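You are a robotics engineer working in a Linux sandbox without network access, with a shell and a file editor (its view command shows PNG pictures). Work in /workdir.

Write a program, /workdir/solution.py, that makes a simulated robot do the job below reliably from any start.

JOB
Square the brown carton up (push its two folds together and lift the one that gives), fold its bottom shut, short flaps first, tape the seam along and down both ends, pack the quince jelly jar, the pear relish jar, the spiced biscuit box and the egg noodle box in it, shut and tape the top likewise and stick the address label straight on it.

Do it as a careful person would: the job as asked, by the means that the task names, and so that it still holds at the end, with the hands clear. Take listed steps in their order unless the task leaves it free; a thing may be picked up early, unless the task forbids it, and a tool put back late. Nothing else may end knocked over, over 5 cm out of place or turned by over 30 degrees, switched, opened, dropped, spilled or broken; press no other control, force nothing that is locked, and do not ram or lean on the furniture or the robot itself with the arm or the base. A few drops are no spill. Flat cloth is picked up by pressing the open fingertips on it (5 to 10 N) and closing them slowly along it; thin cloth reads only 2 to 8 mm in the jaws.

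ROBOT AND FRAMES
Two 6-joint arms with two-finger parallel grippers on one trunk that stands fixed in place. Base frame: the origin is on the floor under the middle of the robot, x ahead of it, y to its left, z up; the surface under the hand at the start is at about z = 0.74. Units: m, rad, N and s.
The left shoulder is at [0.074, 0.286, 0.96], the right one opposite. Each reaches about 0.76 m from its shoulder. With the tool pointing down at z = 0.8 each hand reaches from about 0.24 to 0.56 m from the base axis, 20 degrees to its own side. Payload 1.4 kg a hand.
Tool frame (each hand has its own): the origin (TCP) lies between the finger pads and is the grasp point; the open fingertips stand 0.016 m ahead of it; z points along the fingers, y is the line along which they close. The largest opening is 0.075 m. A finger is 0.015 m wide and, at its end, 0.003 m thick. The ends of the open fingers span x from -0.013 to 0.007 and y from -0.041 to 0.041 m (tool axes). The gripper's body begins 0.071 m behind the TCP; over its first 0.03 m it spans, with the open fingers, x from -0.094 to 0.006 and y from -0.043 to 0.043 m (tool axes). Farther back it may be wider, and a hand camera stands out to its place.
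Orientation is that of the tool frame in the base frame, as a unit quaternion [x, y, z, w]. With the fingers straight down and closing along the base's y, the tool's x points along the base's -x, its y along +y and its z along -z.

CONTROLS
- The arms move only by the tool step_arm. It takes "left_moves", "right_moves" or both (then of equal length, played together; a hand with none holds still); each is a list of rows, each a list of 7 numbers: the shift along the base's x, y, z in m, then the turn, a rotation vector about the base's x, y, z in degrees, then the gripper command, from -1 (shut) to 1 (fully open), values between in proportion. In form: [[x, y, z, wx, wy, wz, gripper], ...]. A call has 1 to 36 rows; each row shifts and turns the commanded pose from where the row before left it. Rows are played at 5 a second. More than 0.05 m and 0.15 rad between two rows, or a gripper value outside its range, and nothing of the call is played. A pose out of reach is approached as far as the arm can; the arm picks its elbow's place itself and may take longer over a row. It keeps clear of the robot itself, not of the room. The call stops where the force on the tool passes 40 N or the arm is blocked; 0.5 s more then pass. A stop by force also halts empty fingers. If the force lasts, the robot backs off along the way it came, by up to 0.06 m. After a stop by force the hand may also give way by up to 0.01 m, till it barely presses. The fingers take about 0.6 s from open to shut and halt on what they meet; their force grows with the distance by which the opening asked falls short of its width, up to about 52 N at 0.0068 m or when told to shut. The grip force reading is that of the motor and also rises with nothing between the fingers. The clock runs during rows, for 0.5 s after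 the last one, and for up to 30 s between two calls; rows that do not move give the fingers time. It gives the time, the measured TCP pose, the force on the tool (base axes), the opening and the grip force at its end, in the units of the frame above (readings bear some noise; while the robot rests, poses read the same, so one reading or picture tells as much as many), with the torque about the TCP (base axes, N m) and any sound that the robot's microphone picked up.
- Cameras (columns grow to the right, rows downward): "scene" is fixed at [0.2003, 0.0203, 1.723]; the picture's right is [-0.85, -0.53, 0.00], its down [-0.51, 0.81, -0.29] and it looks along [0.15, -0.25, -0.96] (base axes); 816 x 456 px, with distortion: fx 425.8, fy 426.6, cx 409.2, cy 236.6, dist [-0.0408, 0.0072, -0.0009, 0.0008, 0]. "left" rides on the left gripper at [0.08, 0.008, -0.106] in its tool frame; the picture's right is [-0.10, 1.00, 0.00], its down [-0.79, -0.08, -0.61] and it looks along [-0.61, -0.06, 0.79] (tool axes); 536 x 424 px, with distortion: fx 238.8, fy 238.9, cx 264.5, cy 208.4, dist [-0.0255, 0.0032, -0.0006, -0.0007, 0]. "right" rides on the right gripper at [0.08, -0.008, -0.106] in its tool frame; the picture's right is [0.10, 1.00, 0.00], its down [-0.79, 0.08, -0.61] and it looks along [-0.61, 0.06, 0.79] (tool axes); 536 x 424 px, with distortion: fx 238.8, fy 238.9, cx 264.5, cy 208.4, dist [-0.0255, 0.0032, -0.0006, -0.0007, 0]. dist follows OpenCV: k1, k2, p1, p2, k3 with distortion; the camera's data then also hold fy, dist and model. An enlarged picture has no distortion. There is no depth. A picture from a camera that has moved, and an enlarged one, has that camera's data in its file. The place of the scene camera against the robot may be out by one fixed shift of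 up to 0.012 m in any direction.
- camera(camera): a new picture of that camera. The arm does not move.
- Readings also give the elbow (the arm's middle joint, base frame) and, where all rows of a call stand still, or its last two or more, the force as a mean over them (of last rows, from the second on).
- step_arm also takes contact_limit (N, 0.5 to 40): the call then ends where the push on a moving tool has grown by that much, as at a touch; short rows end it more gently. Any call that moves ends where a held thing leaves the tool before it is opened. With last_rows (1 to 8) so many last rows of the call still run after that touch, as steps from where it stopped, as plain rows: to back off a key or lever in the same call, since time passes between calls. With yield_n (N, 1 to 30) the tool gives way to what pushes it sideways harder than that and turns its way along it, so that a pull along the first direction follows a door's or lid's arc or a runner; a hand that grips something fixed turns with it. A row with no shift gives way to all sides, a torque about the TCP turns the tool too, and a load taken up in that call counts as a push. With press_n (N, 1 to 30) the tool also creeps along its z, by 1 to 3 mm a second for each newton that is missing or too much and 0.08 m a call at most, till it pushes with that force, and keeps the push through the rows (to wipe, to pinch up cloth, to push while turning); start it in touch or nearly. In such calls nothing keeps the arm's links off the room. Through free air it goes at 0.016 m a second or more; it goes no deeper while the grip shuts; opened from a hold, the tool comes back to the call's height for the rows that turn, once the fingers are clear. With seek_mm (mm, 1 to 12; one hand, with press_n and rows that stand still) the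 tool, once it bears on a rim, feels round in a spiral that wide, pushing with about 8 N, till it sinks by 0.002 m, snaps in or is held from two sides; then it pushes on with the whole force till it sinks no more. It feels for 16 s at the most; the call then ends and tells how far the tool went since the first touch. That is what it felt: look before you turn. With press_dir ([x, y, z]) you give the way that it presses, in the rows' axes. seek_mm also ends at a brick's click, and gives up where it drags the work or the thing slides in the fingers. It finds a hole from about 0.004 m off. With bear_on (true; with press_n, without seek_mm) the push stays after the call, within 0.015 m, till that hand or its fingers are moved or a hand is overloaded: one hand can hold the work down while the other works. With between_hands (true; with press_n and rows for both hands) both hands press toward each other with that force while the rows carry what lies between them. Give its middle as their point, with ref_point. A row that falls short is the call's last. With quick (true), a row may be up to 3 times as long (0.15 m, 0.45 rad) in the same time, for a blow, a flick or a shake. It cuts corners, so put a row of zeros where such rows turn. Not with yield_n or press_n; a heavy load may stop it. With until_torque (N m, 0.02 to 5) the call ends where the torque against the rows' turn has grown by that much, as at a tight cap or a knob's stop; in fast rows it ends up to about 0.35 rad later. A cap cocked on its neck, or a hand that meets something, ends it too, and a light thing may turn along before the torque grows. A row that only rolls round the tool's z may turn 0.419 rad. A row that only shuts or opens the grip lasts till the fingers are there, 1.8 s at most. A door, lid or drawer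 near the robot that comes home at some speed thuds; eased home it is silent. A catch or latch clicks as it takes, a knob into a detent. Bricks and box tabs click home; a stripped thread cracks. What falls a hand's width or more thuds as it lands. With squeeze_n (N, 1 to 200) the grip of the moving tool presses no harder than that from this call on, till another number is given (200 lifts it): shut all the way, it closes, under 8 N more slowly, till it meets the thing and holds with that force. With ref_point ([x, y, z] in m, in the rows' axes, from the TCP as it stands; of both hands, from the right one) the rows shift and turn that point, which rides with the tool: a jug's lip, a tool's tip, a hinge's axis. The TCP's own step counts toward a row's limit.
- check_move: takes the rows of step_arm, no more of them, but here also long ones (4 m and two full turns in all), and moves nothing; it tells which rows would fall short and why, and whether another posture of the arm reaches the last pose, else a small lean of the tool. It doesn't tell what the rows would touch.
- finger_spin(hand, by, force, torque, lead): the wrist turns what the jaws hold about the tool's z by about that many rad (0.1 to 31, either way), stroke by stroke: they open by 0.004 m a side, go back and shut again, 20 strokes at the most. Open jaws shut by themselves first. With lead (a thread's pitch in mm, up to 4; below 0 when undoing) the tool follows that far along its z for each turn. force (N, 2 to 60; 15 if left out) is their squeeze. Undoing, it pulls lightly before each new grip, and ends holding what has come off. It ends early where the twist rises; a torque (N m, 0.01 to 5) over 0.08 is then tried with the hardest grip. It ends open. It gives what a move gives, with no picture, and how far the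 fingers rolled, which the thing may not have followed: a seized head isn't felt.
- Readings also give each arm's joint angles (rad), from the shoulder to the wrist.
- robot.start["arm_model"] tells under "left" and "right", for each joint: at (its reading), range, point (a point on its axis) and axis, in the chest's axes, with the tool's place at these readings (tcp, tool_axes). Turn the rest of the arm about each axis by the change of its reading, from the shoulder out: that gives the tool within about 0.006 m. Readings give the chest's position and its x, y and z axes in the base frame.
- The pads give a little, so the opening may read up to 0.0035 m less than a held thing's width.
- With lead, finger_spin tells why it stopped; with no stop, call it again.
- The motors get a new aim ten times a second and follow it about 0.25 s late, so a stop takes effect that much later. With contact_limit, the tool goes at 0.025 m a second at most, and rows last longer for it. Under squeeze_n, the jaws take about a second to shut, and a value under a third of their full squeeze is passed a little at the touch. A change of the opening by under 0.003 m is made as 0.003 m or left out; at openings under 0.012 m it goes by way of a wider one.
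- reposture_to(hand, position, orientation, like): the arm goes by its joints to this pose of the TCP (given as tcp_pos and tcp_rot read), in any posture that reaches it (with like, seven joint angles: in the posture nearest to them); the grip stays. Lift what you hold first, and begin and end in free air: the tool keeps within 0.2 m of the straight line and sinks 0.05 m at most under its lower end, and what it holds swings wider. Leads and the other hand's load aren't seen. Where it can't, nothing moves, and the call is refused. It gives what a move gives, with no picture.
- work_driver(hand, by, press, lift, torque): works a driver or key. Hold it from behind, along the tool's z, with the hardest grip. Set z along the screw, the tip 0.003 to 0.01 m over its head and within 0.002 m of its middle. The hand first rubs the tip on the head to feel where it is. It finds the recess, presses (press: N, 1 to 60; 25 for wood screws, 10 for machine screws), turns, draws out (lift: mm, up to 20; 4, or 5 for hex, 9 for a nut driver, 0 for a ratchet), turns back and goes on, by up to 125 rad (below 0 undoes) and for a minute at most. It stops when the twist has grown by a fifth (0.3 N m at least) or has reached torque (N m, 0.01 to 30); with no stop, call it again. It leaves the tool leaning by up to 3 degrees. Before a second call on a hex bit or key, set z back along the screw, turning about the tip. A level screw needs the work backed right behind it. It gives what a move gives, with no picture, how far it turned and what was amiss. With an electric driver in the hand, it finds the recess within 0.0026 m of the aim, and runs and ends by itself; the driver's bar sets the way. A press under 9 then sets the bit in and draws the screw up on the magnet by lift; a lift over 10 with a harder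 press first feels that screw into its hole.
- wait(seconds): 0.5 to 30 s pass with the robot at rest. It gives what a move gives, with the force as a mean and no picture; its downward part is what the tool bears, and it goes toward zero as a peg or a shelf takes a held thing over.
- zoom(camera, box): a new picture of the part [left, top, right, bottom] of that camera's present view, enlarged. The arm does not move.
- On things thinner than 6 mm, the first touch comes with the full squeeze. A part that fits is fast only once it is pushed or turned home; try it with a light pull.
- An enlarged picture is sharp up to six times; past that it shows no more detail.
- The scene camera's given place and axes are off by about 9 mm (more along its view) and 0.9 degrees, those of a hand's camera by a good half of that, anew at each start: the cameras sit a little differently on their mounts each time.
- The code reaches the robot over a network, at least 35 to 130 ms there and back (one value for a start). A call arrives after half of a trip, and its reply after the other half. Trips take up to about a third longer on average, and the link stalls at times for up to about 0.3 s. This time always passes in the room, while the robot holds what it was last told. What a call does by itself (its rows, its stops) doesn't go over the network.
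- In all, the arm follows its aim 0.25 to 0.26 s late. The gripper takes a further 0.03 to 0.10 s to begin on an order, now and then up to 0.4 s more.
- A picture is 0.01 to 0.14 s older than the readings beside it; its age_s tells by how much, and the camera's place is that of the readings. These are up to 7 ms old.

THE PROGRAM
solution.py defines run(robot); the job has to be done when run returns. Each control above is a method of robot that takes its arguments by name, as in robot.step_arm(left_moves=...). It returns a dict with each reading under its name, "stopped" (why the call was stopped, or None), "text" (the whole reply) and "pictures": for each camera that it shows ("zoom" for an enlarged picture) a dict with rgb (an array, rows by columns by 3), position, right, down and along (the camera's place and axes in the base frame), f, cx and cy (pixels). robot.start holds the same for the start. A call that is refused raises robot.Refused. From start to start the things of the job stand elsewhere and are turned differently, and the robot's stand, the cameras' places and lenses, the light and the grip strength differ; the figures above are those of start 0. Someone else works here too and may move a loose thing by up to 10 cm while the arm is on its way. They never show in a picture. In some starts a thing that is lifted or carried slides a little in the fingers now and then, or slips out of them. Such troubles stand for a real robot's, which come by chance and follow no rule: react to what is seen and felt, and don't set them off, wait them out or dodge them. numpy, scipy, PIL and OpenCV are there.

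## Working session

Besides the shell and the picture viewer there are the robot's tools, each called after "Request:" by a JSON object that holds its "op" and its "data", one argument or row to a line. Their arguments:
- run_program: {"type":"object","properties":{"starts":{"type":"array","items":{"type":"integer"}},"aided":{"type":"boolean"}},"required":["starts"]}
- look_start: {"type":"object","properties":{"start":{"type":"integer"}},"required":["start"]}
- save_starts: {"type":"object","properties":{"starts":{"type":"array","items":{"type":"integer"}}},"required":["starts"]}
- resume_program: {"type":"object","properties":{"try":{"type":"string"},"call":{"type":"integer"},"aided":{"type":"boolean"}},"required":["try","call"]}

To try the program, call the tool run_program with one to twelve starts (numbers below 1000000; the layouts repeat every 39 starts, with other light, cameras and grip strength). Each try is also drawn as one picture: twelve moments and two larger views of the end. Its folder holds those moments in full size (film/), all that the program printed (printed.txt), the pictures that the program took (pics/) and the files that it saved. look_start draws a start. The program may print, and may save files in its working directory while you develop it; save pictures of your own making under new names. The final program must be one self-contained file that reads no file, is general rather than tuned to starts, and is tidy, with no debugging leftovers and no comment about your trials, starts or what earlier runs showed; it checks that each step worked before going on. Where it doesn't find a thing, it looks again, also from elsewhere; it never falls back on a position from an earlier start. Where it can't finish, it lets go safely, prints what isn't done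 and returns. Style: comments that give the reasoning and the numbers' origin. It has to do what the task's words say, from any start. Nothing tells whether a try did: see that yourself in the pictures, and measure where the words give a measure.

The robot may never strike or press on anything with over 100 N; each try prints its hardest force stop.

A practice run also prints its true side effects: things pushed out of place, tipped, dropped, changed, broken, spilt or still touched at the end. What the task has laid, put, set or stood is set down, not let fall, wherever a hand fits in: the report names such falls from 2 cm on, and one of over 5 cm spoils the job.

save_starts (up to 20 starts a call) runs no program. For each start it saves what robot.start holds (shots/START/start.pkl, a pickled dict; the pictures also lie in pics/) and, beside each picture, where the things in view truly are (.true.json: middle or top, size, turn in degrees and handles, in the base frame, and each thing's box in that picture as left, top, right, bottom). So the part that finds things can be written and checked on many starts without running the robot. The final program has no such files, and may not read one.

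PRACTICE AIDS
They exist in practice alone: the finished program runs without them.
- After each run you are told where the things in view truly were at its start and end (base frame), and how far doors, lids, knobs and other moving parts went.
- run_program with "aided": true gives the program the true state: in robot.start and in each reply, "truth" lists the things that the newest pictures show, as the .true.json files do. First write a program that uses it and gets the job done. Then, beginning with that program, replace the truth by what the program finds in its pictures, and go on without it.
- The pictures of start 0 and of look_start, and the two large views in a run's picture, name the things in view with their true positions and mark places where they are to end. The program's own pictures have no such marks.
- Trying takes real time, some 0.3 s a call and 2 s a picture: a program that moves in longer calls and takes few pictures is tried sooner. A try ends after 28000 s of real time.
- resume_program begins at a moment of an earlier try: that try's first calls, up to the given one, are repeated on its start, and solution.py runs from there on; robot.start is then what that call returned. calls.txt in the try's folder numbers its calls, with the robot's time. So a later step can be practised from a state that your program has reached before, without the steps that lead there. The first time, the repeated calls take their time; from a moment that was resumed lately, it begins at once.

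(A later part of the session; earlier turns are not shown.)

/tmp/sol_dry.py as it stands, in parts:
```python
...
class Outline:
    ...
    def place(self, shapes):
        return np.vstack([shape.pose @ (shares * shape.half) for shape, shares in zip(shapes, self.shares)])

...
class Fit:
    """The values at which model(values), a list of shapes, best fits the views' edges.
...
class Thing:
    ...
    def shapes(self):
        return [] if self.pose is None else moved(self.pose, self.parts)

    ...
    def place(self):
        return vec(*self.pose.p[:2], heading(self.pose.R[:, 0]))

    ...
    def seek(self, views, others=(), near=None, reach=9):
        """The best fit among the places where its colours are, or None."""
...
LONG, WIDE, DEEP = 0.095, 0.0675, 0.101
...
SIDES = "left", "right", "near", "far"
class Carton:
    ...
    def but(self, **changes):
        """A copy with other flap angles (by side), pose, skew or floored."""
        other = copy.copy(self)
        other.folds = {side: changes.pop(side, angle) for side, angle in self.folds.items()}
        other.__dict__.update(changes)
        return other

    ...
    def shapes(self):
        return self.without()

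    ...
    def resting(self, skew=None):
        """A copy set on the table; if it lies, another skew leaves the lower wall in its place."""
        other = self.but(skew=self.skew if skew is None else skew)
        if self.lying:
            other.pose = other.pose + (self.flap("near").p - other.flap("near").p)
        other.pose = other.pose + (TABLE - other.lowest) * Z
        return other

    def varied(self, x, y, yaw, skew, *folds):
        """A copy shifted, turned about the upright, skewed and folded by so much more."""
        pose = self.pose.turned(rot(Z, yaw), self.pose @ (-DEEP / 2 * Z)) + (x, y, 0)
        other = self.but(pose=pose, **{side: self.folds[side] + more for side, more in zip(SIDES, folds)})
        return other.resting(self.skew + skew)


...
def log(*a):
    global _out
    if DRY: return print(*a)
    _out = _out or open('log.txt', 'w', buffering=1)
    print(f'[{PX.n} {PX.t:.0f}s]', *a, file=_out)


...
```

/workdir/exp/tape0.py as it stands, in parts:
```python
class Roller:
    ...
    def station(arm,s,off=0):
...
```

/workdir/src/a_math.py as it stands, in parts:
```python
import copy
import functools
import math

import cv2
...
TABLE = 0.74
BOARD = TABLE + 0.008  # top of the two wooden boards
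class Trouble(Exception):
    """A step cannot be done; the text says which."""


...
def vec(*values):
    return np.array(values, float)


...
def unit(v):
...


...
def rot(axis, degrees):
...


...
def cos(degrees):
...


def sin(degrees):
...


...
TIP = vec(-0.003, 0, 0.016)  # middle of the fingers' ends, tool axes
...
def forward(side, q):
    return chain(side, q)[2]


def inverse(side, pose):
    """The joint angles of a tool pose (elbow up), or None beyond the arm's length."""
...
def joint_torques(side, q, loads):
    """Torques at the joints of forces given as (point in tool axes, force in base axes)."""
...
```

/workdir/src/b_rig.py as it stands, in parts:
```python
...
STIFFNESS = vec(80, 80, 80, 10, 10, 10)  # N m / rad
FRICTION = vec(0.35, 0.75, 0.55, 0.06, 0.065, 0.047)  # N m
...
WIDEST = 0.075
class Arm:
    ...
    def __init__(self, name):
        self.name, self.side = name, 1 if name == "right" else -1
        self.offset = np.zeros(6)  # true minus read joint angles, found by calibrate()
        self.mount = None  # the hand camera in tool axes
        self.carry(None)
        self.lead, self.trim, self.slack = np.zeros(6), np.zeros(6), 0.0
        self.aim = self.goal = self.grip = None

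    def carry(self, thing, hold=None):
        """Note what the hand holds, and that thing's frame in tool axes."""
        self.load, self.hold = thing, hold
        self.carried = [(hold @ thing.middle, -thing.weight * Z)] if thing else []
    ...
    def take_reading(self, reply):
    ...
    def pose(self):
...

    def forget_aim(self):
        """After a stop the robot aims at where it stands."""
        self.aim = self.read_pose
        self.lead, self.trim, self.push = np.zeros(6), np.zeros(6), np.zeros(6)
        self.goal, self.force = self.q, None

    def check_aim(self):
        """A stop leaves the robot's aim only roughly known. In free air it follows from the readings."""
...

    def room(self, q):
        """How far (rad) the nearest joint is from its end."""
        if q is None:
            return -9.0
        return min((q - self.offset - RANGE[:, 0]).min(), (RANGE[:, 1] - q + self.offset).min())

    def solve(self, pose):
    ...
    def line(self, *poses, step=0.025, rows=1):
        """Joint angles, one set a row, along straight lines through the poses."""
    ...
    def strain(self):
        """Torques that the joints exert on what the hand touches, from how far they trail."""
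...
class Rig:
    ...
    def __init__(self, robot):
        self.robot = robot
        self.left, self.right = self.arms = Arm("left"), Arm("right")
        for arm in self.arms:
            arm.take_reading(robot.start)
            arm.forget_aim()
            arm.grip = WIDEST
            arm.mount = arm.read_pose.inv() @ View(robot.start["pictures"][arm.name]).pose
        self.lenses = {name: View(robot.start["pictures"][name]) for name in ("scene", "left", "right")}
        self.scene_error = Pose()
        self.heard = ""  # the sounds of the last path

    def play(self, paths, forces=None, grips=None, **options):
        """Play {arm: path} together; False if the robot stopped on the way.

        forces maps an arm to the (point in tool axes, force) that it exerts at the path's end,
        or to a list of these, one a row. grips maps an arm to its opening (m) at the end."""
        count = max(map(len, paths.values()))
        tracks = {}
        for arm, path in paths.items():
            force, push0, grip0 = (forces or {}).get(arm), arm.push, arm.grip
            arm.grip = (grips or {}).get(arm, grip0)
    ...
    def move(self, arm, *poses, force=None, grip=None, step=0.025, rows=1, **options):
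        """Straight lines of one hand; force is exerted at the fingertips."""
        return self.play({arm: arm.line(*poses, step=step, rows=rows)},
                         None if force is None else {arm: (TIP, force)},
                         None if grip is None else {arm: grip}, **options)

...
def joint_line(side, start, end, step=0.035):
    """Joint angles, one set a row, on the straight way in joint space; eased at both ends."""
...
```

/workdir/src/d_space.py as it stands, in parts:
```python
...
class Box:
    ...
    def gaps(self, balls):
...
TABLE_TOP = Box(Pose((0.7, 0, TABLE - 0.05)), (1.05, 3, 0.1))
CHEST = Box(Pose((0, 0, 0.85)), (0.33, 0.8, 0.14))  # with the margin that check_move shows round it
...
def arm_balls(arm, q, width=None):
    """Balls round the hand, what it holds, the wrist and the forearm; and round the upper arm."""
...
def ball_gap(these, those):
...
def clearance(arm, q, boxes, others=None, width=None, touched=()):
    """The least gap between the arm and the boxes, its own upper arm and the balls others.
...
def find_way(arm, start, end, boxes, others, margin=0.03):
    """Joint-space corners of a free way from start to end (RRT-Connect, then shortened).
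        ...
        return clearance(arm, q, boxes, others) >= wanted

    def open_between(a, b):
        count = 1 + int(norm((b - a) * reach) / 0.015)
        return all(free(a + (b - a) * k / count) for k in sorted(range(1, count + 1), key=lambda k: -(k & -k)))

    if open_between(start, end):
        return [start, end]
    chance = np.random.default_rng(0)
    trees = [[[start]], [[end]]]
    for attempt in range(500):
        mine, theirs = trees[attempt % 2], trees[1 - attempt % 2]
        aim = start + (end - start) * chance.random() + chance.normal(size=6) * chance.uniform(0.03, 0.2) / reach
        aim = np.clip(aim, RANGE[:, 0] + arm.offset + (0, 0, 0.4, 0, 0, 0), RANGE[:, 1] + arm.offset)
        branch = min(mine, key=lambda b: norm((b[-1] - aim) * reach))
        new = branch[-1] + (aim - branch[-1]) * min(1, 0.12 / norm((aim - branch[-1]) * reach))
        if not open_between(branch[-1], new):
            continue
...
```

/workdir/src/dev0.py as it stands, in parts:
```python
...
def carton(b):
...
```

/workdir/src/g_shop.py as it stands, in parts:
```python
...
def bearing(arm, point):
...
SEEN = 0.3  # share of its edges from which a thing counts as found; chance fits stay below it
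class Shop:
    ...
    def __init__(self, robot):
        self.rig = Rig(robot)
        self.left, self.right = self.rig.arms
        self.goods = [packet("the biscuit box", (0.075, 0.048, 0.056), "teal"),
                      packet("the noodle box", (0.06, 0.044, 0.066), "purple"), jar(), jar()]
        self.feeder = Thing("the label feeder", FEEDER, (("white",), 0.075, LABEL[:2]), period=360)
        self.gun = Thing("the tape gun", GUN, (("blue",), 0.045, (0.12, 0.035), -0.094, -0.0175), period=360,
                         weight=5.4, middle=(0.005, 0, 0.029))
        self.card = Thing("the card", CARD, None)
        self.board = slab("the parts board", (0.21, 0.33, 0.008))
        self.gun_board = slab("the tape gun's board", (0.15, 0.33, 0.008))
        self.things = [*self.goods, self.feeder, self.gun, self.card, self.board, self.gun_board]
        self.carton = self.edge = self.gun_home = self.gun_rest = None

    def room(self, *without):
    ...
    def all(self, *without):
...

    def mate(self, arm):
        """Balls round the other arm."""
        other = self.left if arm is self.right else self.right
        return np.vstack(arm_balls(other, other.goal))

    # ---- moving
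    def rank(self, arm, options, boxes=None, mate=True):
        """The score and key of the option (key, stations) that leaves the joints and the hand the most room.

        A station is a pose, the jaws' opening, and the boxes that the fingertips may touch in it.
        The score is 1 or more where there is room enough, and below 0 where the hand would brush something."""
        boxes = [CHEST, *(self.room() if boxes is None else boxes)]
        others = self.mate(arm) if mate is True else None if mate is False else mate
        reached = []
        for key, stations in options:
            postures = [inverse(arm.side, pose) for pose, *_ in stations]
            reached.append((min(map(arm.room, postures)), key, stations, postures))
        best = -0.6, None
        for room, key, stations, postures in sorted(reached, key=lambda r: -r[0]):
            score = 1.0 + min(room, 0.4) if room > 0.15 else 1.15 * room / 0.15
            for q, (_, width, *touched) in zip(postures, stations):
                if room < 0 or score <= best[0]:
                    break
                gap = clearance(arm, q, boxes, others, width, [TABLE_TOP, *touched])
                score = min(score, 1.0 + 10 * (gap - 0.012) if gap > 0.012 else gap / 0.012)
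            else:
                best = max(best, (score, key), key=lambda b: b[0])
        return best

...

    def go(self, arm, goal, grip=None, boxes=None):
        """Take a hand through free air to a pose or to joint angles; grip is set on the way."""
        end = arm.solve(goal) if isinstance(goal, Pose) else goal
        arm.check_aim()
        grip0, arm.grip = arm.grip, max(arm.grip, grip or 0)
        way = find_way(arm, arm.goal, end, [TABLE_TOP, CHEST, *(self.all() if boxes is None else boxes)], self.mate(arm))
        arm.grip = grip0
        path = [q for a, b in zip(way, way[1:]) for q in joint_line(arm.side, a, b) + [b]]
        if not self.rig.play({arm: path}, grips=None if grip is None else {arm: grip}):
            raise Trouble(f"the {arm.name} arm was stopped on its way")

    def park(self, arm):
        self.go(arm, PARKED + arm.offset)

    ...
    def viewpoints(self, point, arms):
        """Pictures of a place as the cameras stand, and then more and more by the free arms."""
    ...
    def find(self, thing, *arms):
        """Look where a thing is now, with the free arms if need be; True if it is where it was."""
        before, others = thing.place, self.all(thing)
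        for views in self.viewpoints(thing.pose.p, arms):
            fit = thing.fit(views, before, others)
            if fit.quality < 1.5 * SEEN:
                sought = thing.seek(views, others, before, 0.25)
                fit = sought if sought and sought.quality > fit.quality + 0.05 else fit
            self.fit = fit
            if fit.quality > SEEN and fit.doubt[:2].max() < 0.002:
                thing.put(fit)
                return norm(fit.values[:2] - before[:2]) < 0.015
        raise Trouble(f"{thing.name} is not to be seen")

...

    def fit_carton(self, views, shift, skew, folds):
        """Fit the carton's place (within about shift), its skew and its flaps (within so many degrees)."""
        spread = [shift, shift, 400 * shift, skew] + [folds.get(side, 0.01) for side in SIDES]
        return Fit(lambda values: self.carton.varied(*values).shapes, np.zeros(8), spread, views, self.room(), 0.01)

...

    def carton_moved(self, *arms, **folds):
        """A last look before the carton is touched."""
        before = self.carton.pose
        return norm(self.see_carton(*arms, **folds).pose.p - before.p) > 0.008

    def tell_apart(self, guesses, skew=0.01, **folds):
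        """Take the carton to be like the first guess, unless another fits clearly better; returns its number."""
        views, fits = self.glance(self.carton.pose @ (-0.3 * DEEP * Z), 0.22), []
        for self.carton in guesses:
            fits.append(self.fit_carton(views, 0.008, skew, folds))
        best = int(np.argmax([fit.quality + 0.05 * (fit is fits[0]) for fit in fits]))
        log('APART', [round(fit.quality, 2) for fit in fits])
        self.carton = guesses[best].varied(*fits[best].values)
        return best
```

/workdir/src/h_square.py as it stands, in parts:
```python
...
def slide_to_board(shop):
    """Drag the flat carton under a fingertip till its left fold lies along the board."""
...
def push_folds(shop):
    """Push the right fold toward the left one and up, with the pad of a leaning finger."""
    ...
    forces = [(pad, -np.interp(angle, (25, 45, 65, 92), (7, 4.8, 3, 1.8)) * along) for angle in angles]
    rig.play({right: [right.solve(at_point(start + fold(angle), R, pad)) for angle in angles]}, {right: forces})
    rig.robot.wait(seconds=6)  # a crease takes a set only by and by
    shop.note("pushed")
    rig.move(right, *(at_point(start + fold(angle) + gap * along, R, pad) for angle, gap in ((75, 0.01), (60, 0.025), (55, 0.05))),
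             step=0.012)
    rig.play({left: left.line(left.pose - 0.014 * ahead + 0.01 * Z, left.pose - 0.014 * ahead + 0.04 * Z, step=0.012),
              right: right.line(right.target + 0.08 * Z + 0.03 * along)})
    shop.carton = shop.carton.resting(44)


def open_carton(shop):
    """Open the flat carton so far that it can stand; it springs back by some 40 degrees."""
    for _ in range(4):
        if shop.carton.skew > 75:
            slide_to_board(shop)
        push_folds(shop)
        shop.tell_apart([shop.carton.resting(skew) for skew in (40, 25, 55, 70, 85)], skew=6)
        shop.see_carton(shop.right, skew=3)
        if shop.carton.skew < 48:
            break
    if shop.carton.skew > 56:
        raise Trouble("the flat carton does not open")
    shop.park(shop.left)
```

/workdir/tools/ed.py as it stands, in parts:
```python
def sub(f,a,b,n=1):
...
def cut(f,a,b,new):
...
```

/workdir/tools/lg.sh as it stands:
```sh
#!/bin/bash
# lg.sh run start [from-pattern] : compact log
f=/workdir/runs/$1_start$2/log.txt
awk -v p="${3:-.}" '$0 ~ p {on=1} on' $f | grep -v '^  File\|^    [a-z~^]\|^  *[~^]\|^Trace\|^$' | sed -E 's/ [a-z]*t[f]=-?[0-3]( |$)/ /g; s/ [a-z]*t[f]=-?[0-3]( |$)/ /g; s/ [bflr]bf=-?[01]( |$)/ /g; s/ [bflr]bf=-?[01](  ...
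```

```bash
cd /workdir; ls runs/053_start16 | grep -v '^k0\|^ck_' | head; ls runs/053_start16 | tail -25 | head -30; ls runs/053_start16/film | tail -3; ls runs/053_start16/pics | tail -12; W=170 tools/lg.sh 053 16 'ck longs2' | head -30
```

```text
calls.txt
film
film.png
log.txt
pics
printed.txt
solution.py
k0707_fit.jpg
k0712_fit.jpg
k0714_shorts.jpg
k0722_fit.jpg
k0726_fit.jpg
k0731_fit.jpg
k0733_shorts.jpg
k0739_fit.jpg
k0743_fit.jpg
k0750_pinch.jpg
k0752_part.jpg
k0754_folded.jpg
k0763_fit.jpg
k0767_fit.jpg
k0774_pinch.jpg
k0776_part.jpg
k0778_folded.jpg
k0784_fit.jpg
k0791_held.jpg
k0813_grip.jpg
k0817_failed.jpg
log.txt
pics
printed.txt
solution.py
09_945s.png
10_1049s.png
11_1205s.png
850_right.json
850_right.png
852_zoom.json
852_zoom.png
853_left.json
853_left.png
854_right.json
854_right.png
865_zoom.json
865_zoom.png
869_zoom.json
869_zoom.png
[795 1181s] == ck longs2
[798 1181s] FIND the tape gun q=0.50 [0.453 -0.572 35.245] moved [-1. 6. 0.] <take_gun:1975>
[802 1188s] FIND the tape gun q=0.46 [0.453 -0.573 35.457] moved [0. -1. 0.] <pick_up:1905>
[813 1200s] NOTE grip l: F=[-0.7 0.8 -7.2] err=[2. 1. -0.] w=0.0378 r: F=[-1. 0.5 1.7] err=[-0. -2. -3.] w=0.0218 C=[0.349, -0.287, 0.792] yaw=89 tilt=90 bbf=90 btf=89 ft
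[815 1203s] == ck gun3
[815 1203s] RESYNC right [0.3 -1.3 3.6 -2.3 1.7 -0.9] <check_aim:239 go:1306>
[816 1205s] STOP stopped in row 7 (right hand): the held thing left the tool; the commanded pose is now the measured one <go:1311 bring_gun:2019>
[816 1205s] Traceback (most recent call last):
sol.Trouble: the right arm was stopped on its way
[817 1205s] NOTE failed l: F=[-0.1 0.3 0.2] err=[0. 0. 0.] w=0.0380 r: F=[-0.4 -1. -5.3] err=[0. 0. 0.] w=0.0000 C=[0.349, -0.287, 0.792] yaw=89 tilt=90 bbf=90 btf=68 fbf
```

```bash
cd /workdir; ls runs/053_start16/film; python3 - <<'E'
from PIL import Image
im=Image.open('/workdir/runs/053_start16/film.png'); print(im.size)
E
python3 tools/g.py 2 700 runs/053_start16/film/11_1205s.png runs/053_start16/k0817_failed.jpg
```

```text
00_0s.png
01_37s.png
02_63s.png
03_141s.png
04_212s.png
05_302s.png
06_377s.png
07_522s.png
08_723s.png
09_945s.png
10_1049s.png
11_1205s.png
(1280, 1000)
```

View /workdir/view/m.png

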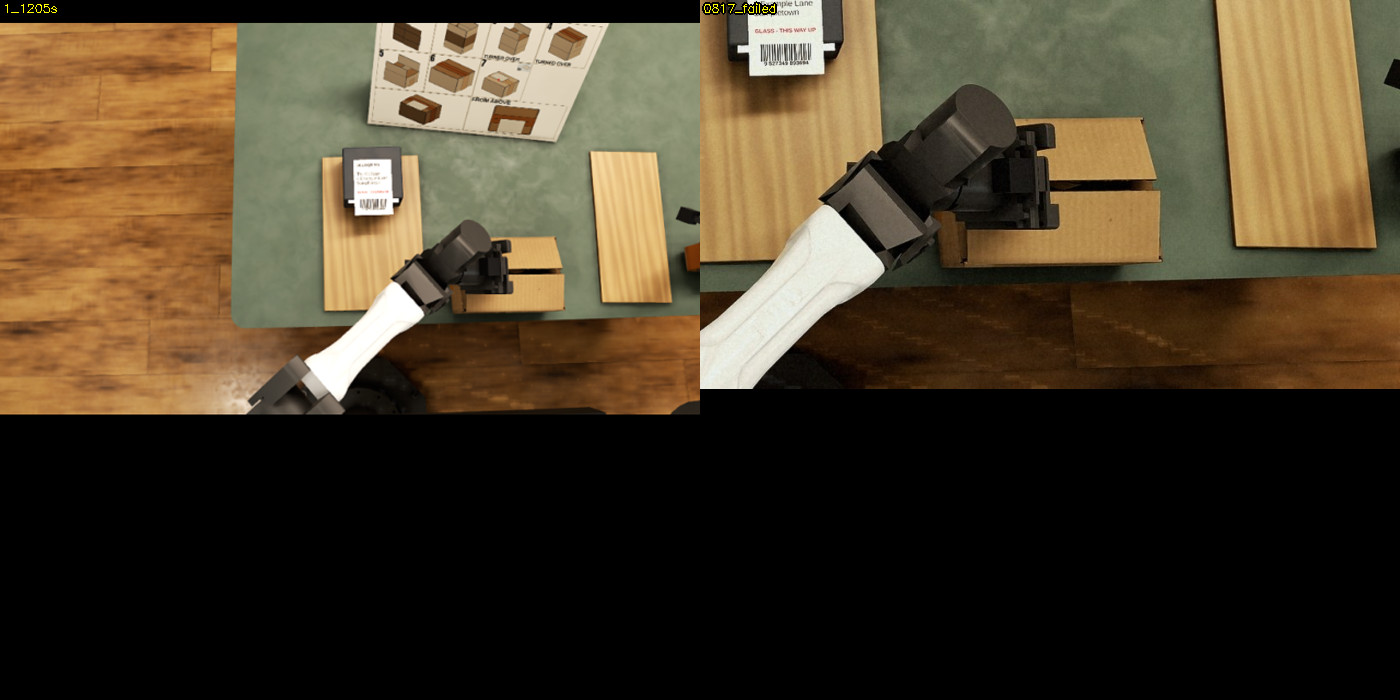

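```bash
cd /workdir; cp -r src /tmp/src_053; cat tools/ed.py; python3 - <<'E'
exec(open('/workdir/tools/ed.py').read())
sub('a_math.py','''    """A step cannot be done; the text says which."""
''','''    """Something has not worked; the text says what."""


class Stopped(Trouble):
    """The robot has broken off a move."""
''')
cut('b_rig.py','    def forget_aim(self):','    def room(self, q):','''    def forget_aim(self):
        """After a stop the robot aims at where it stood, from where a load has since sunk."""
        self.aim = forward(self.side, self.read - joint_torques(self.side, self.read, self.carried) / STIFFNESS)
        self.lead, self.trim, self.push = np.zeros(6), np.zeros(6), np.zeros(6)
        self.goal, self.force, self.adrift = self.q, None, True

''')
sub('b_rig.py','''        self.aim = self.goal = self.grip = None

    def carry(self, thing, hold=None):''','''        self.aim = self.goal = self.grip = None
        self.source = None  # where its load was picked up
        self.pinch = None  # the flap that it holds, and the tool's pose in that flap's frame

    def carry(self, thing, hold=None):''')
sub('b_rig.py','''            arm.grip = WIDEST
            arm.mount''','''            arm.aim, arm.grip, arm.adrift = arm.read_pose, WIDEST, False
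            arm.mount''')
sub('b_rig.py','''together; False if the robot stopped on the way.''','''together.''')
sub('b_rig.py','''                    arm.forget_aim()
                return False
        return True
''','''                    arm.forget_aim()
                raise Stopped(reply["stopped"] or "a pose was out of reach")

    def take_aim(self, arm):
        """Rows are steps from the robot's aim, which a stop leaves only roughly known. A move by the joints sets it anew."""
        try:
            reply = self.robot.reposture_to(hand=arm.name, position=arm.aim.p.tolist(), like=np.insert(arm.read, 2, 0).tolist(),
                                            orientation=Rotation.from_matrix(arm.aim.R).as_quat().tolist())
        except self.robot.Refused:
            return
        for each in self.arms:
            each.take_reading(reply)
        arm.adrift = False
        log('   AIM', arm.name, (arm.strain() / FRICTION).round(1), reply['text'][:100].replace('\\n', ' '))
''')
sub('b_rig.py','''        return self.play({arm: arm.line(*poses, step=step, rows=rows)},
                         None if force is None else {arm: (TIP, force)},
                         None if grip is None else {arm: grip}, **options)''','''        self.play({arm: arm.line(*poses, step=step, rows=rows)}, None if force is None else {arm: (TIP, force)},
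                  None if grip is None else {arm: grip}, **options)''')
E
grep -n "reposture" src/*.py exp/*.py | head -5; grep -h "reposture" runs/0*/calls.txt | head -3 | cut -c1-250
```

```text
def sub(f,a,b,n=1):
    f='/workdir/src/'+f if '/' not in f else f
    s=open(f).read(); assert s.count(a)>=1,(f,a); assert n!=1 or s.count(a)==1,('many',f,a); open(f,'w').write(s.replace(a,b))
def cut(f,a,b,new):
    f='/workdir/src/'+f if '/' not in f else f
    s=open(f).read(); i=s.index(a); j=s.index(b,i+1) if b else len(s); open(f,'w').write(s[:i]+new+s[j:])
src/b_rig.py:177:            reply = self.robot.reposture_to(hand=arm.name, position=arm.aim.p.tolist(), like=np.insert(arm.read, 2, 0).tolist(),
8 14.2 s reposture_to
10 16.1 s reposture_to
```

```bash
cd /workdir; python3 - <<'E'
exec(open('/workdir/tools/ed.py').read())
sub('b_rig.py','''        self.goal, self.force, self.adrift = self.q, None, True
''','''        self.goal, self.force, self.adrift = self.q, None, True
        self.grip = 0 if self.load or self.width < 0.006 else self.width
''')
sub('b_rig.py','''            arm.aim, arm.grip, arm.adrift = arm.read_pose, WIDEST, False
''','''            arm.adrift = False
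''')
sub('b_rig.py','''        self.source = None  # where its load was picked up
''','''        self.source = self.girth = None  # where its load was picked up, and how wide it read
''')
# ---- shop
sub('g_shop.py','''        self.carton = self.edge = self.gun_home = self.gun_rest = None
''','''        self.carton = self.edge = self.gun_home = self.label_plan = None
        self.maybe = []  # the states that the carton may be left in, should the present step break off
''')
sub('g_shop.py','''    def mate(self, arm):
        """Balls round the other arm."""
        other = self.left if arm is self.right else self.right
        return np.vstack(arm_balls(other, other.goal))
''','''    def other(self, arm):
        return self.left if arm is self.right else self.right

    def mate(self, arm, pose=None, width=None):
        """Balls round the other arm, as it stands or with its hand in a pose."""
        other = self.other(arm)
        return np.vstack(arm_balls(other, other.goal if pose is None else other.solve(pose), width))

    def floor_under(self, place):
        spot = vec(*place[:2], TABLE + 0.004, 0)[None]
        return BOARD if min(board.shapes[0].gaps(spot) for board in (self.board, self.gun_board)) < 0 else TABLE
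''')
sub('g_shop.py','''        A station is a pose, the jaws' opening, and the boxes that the fingertips may touch in it.
''','''        A station is a pose, the jaws' opening, and the boxes that the fingertips may touch in it.
        mate says if the other arm stays as it stands, or lists its balls station by station.
''')
sub('g_shop.py','''        others = self.mate(arm) if mate is True else None if mate is False else mate
        reached = []''','''        mates = mate if isinstance(mate, list) else [self.mate(arm) if mate else None]
        reached = []''')
sub('g_shop.py','''            for q, (_, width, *touched) in zip(postures, stations):''','''            for q, (_, width, *touched), others in zip(postures, stations, itertools.cycle(mates)):''')
sub('a_math.py','import functools\n','import functools\nimport itertools\n')
cut('g_shop.py','    def go(self, arm','    def park(self','''    def go(self, arm, goal, grip=None):
        """Take a hand through free air to a pose or to joint angles; grip is set on the way."""
        end = arm.solve(goal) if isinstance(goal, Pose) else goal
        if arm.adrift:
            self.rig.take_aim(arm)
        grip0, arm.grip = arm.grip, max(arm.grip, grip or 0)
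        try:
            way = find_way(arm, arm.goal, end, [TABLE_TOP, CHEST, *self.all()], self.mate(arm))
        finally:
            arm.grip = grip0
        path = [q for a, b in zip(way, way[1:]) for q in joint_line(arm.side, a, b) + [b]]
        self.rig.play({arm: path}, grips=None if grip is None else {arm: grip})

    def go_both(self, goal, grip):
        """Take each hand to its goal(arm); the left makes way first if it is where the right has to go."""
        if ball_gap(self.mate(self.left, goal(self.right), grip), self.mate(self.right)) < 0.03:
            self.park(self.left)
        for arm in (self.right, self.left):
            self.go(arm, goal(arm), grip)

    def back_off(self, arm):
        """Draw a hand 5 cm away from what it may touch: up, back or between, whichever is the clearest."""
        start, boxes, others = arm.target, [TABLE_TOP, CHEST, *self.all()], self.mate(arm)

        def ease(way):
            postures = [inverse(arm.side, start + way * share) for share in (0.3, 0.6, 1)]
            if min(map(arm.room, postures)) < 0:
                return -9
            return sum(min(0.03, clearance(arm, q, boxes, others)) for q in postures)

        back, home = -start.R[:, 2], -rot(Z, bearing(arm, start.p)) @ X
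        way = max((0.05 * unit(way) for way in (Z, back, Z + 0.9 * back, Z + home)), key=ease)
        if ease(way) > -9 and clearance(arm, arm.goal, boxes, others) < 0.03:
            self.rig.move(arm, start + way, step=0.01)

''')
sub('d_space.py','''    chance = np.random.default_rng(0)
    trees''','''    chance = np.random.default_rng(int(1e6 * abs(start.sum())))
    trees''')
sub('g_shop.py','''        before, others = thing.place, self.all(thing)
        for views in self.viewpoints(thing.pose.p, arms):
            fit = thing.fit(views, before, others)
            if fit.quality < 1.5 * SEEN:
                sought = thing.seek(views, others, before, 0.25)
                fit = sought if sought and sought.quality > fit.quality + 0.05 else fit
''','''        before, others = thing.place, self.all(thing)
        for views in self.viewpoints(thing.pose.p, arms):
            fit = thing.fit(views, before, others)
            if fit.quality < 1.5 * SEEN:
                sought = thing.seek(views, others, before, 0.3)
                fit = sought if sought and sought.quality > fit.quality + 0.05 else fit
            if thing.weight and thing.floor != self.floor_under(fit.values):
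                thing.floor = self.floor_under(fit.values)
                fit = thing.fit(views, fit.values, others)
''')
cut('g_shop.py','    def fit_carton(','    def carton_moved','''    def fit_carton(self, guess, views, shift, skew, folds):
        """Fit a carton's place (within about shift), its skew and its flaps (within so many degrees)."""
        spread = [shift, shift, 400 * shift, skew] + [folds.get(side, 0.01) for side in SIDES]
        fit = Fit(lambda values: guess.varied(*values).shapes, np.zeros(8), spread, views, self.room(), 0.01)
        fit.carton = guess.varied(*fit.values)
        return fit

    def seek_carton(self, guesses, views, shift, skew, folds):
        """The fit of the first guess, unless another is clearly better. While all are poor, it looks ever farther off."""
        ring = [0.075 * vec(cos(angle), sin(angle), 0) for angle in range(0, 360, 45)]
        best = None
        for spread, shifts, enough in ((shift, [0], 1.6), (0.02, [0], 1.5), (0.04, [0], 1.3), (0.025, ring, 0)):
            for guess, by in itertools.product(guesses, shifts):
                fit = self.fit_carton(guess.but(pose=guess.pose + by), views, spread, skew, folds)
                fit.merit = fit.quality - 0.04 * (guess is not guesses[0]) - 0.04 * (spread != shift)
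                best = fit if best is None or fit.merit > best.merit else best
            if best.quality > enough * SEEN:
                break
        return best

    def see_carton(self, *arms, guesses=(), shift=0.008, skew=0.01, **folds):
        """Look how the carton is now, with the free arms if need be; it is like one of the guesses, or as it was."""
        guesses = guesses or [self.carton]
        for views in self.viewpoints(np.mean([guess.pose @ (-0.3 * DEEP * Z) for guess in guesses], 0), arms):
            fit = self.seek_carton(guesses, views, shift, skew, folds)
            if fit.quality > 1.3 * SEEN and fit.doubt[:2].max() < 0.002 and fit.doubt[2:4].max() < 1.5:
                break
        self.fit = fit
        if fit.quality < SEEN:
            raise Trouble("the carton is not to be seen")
        self.carton = fit.carton
        return self.carton

''')
cut('g_shop.py','\n    def tell_apart',None,'')
# ---- squaring
cut('h_square.py','def open_carton',None,'''def open_carton(shop):
    """Open the flat carton so far that it can stand; it springs back by some 40 degrees."""
    for _ in range(4):
        if shop.carton.skew < 48:
            break
        if shop.carton.skew > 75:
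            slide_to_board(shop)
        shop.maybe = [shop.carton.resting(skew) for skew in (40, 25, 55, 70, 85)]
        push_folds(shop)
        shop.see_carton(guesses=shop.maybe, skew=6)
        shop.see_carton(shop.right, skew=3)
    if shop.carton.skew > 56:
        raise Trouble("the flat carton does not open")
    shop.park(shop.left)
''')
sub('h_square.py','''    shop.carton = shop.carton.resting(44)
''','')
E
grep -h "SEE" runs/053_start*/log.txt | awk '{split($4,a,"="); q=a[2]; fn=$NF; gsub(/[<>]/,"",fn); sub(/:.*/,"",fn); n[fn]++; s[fn]+=q; if(!(fn in m)||q<m[fn])m[fn]=q} END{for(f in n) printf "%s n=%d mean=%.2f min=%.2f\n",f,n[f],s[f]/n[f],m[f]}'; grep -h APART runs/053_start*/log.txt | cut -c1-70 | head -14
```

```text
press_longs n=8 mean=0.53 min=0.49
bring_gun n=7 mean=0.59 min=0.49
square_up n=3 mean=0.54 min=0.46
slide_to_board n=7 mean=0.65 min=0.56
lift_off_shorts n=2 mean=0.51 min=0.48
lay_over n=1 mean=0.52 min=0.52
carton_moved n=45 mean=0.53 min=0.38
draw_to_work n=4 mean=0.49 min=0.43
quarter_turn n=4 mean=0.45 min=0.42
tape_end n=4 mean=0.55 min=0.51
press_shorts n=6 mean=0.58 min=0.51
stand_up n=4 mean=0.51 min=0.44
put_in n=4 mean=0.56 min=0.51
open_carton n=5 mean=0.62 min=0.57
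push_folds n=6 mean=0.67 min=0.55
start_fold n=8 mean=0.57 min=0.47
[74 152s] APART [0.58, 0.5, 0.58, 0.58, 0.4]
[97 186s] APART [0.58, 0.58, 0.58, 0.32, 0.3]
[244 416s] APART [0.57, 0.52, 0.48, 0.47]
[309 508s] APART [0.56, 0.56, 0.52, 0.54]
[795 1181s] APART [0.56, 0.42, 0.47, 0.37]
[77 160s] APART [0.62, 0.62, 0.63, 0.61, 0.28]
[239 404s] APART [0.67, 0.53, 0.52, 0.43]
[305 501s] APART [0.52, 0.42, 0.53, 0.45]
[80 160s] APART [0.61, 0.21, 0.7, 0.69, 0.7]
[105 197s] APART [0.65, 0.65, 0.65, 0.24, 0.26]
[251 424s] APART [0.63, 0.53, 0.49, 0.43]
[313 511s] APART [0.6, 0.52, 0.54, 0.49]
```

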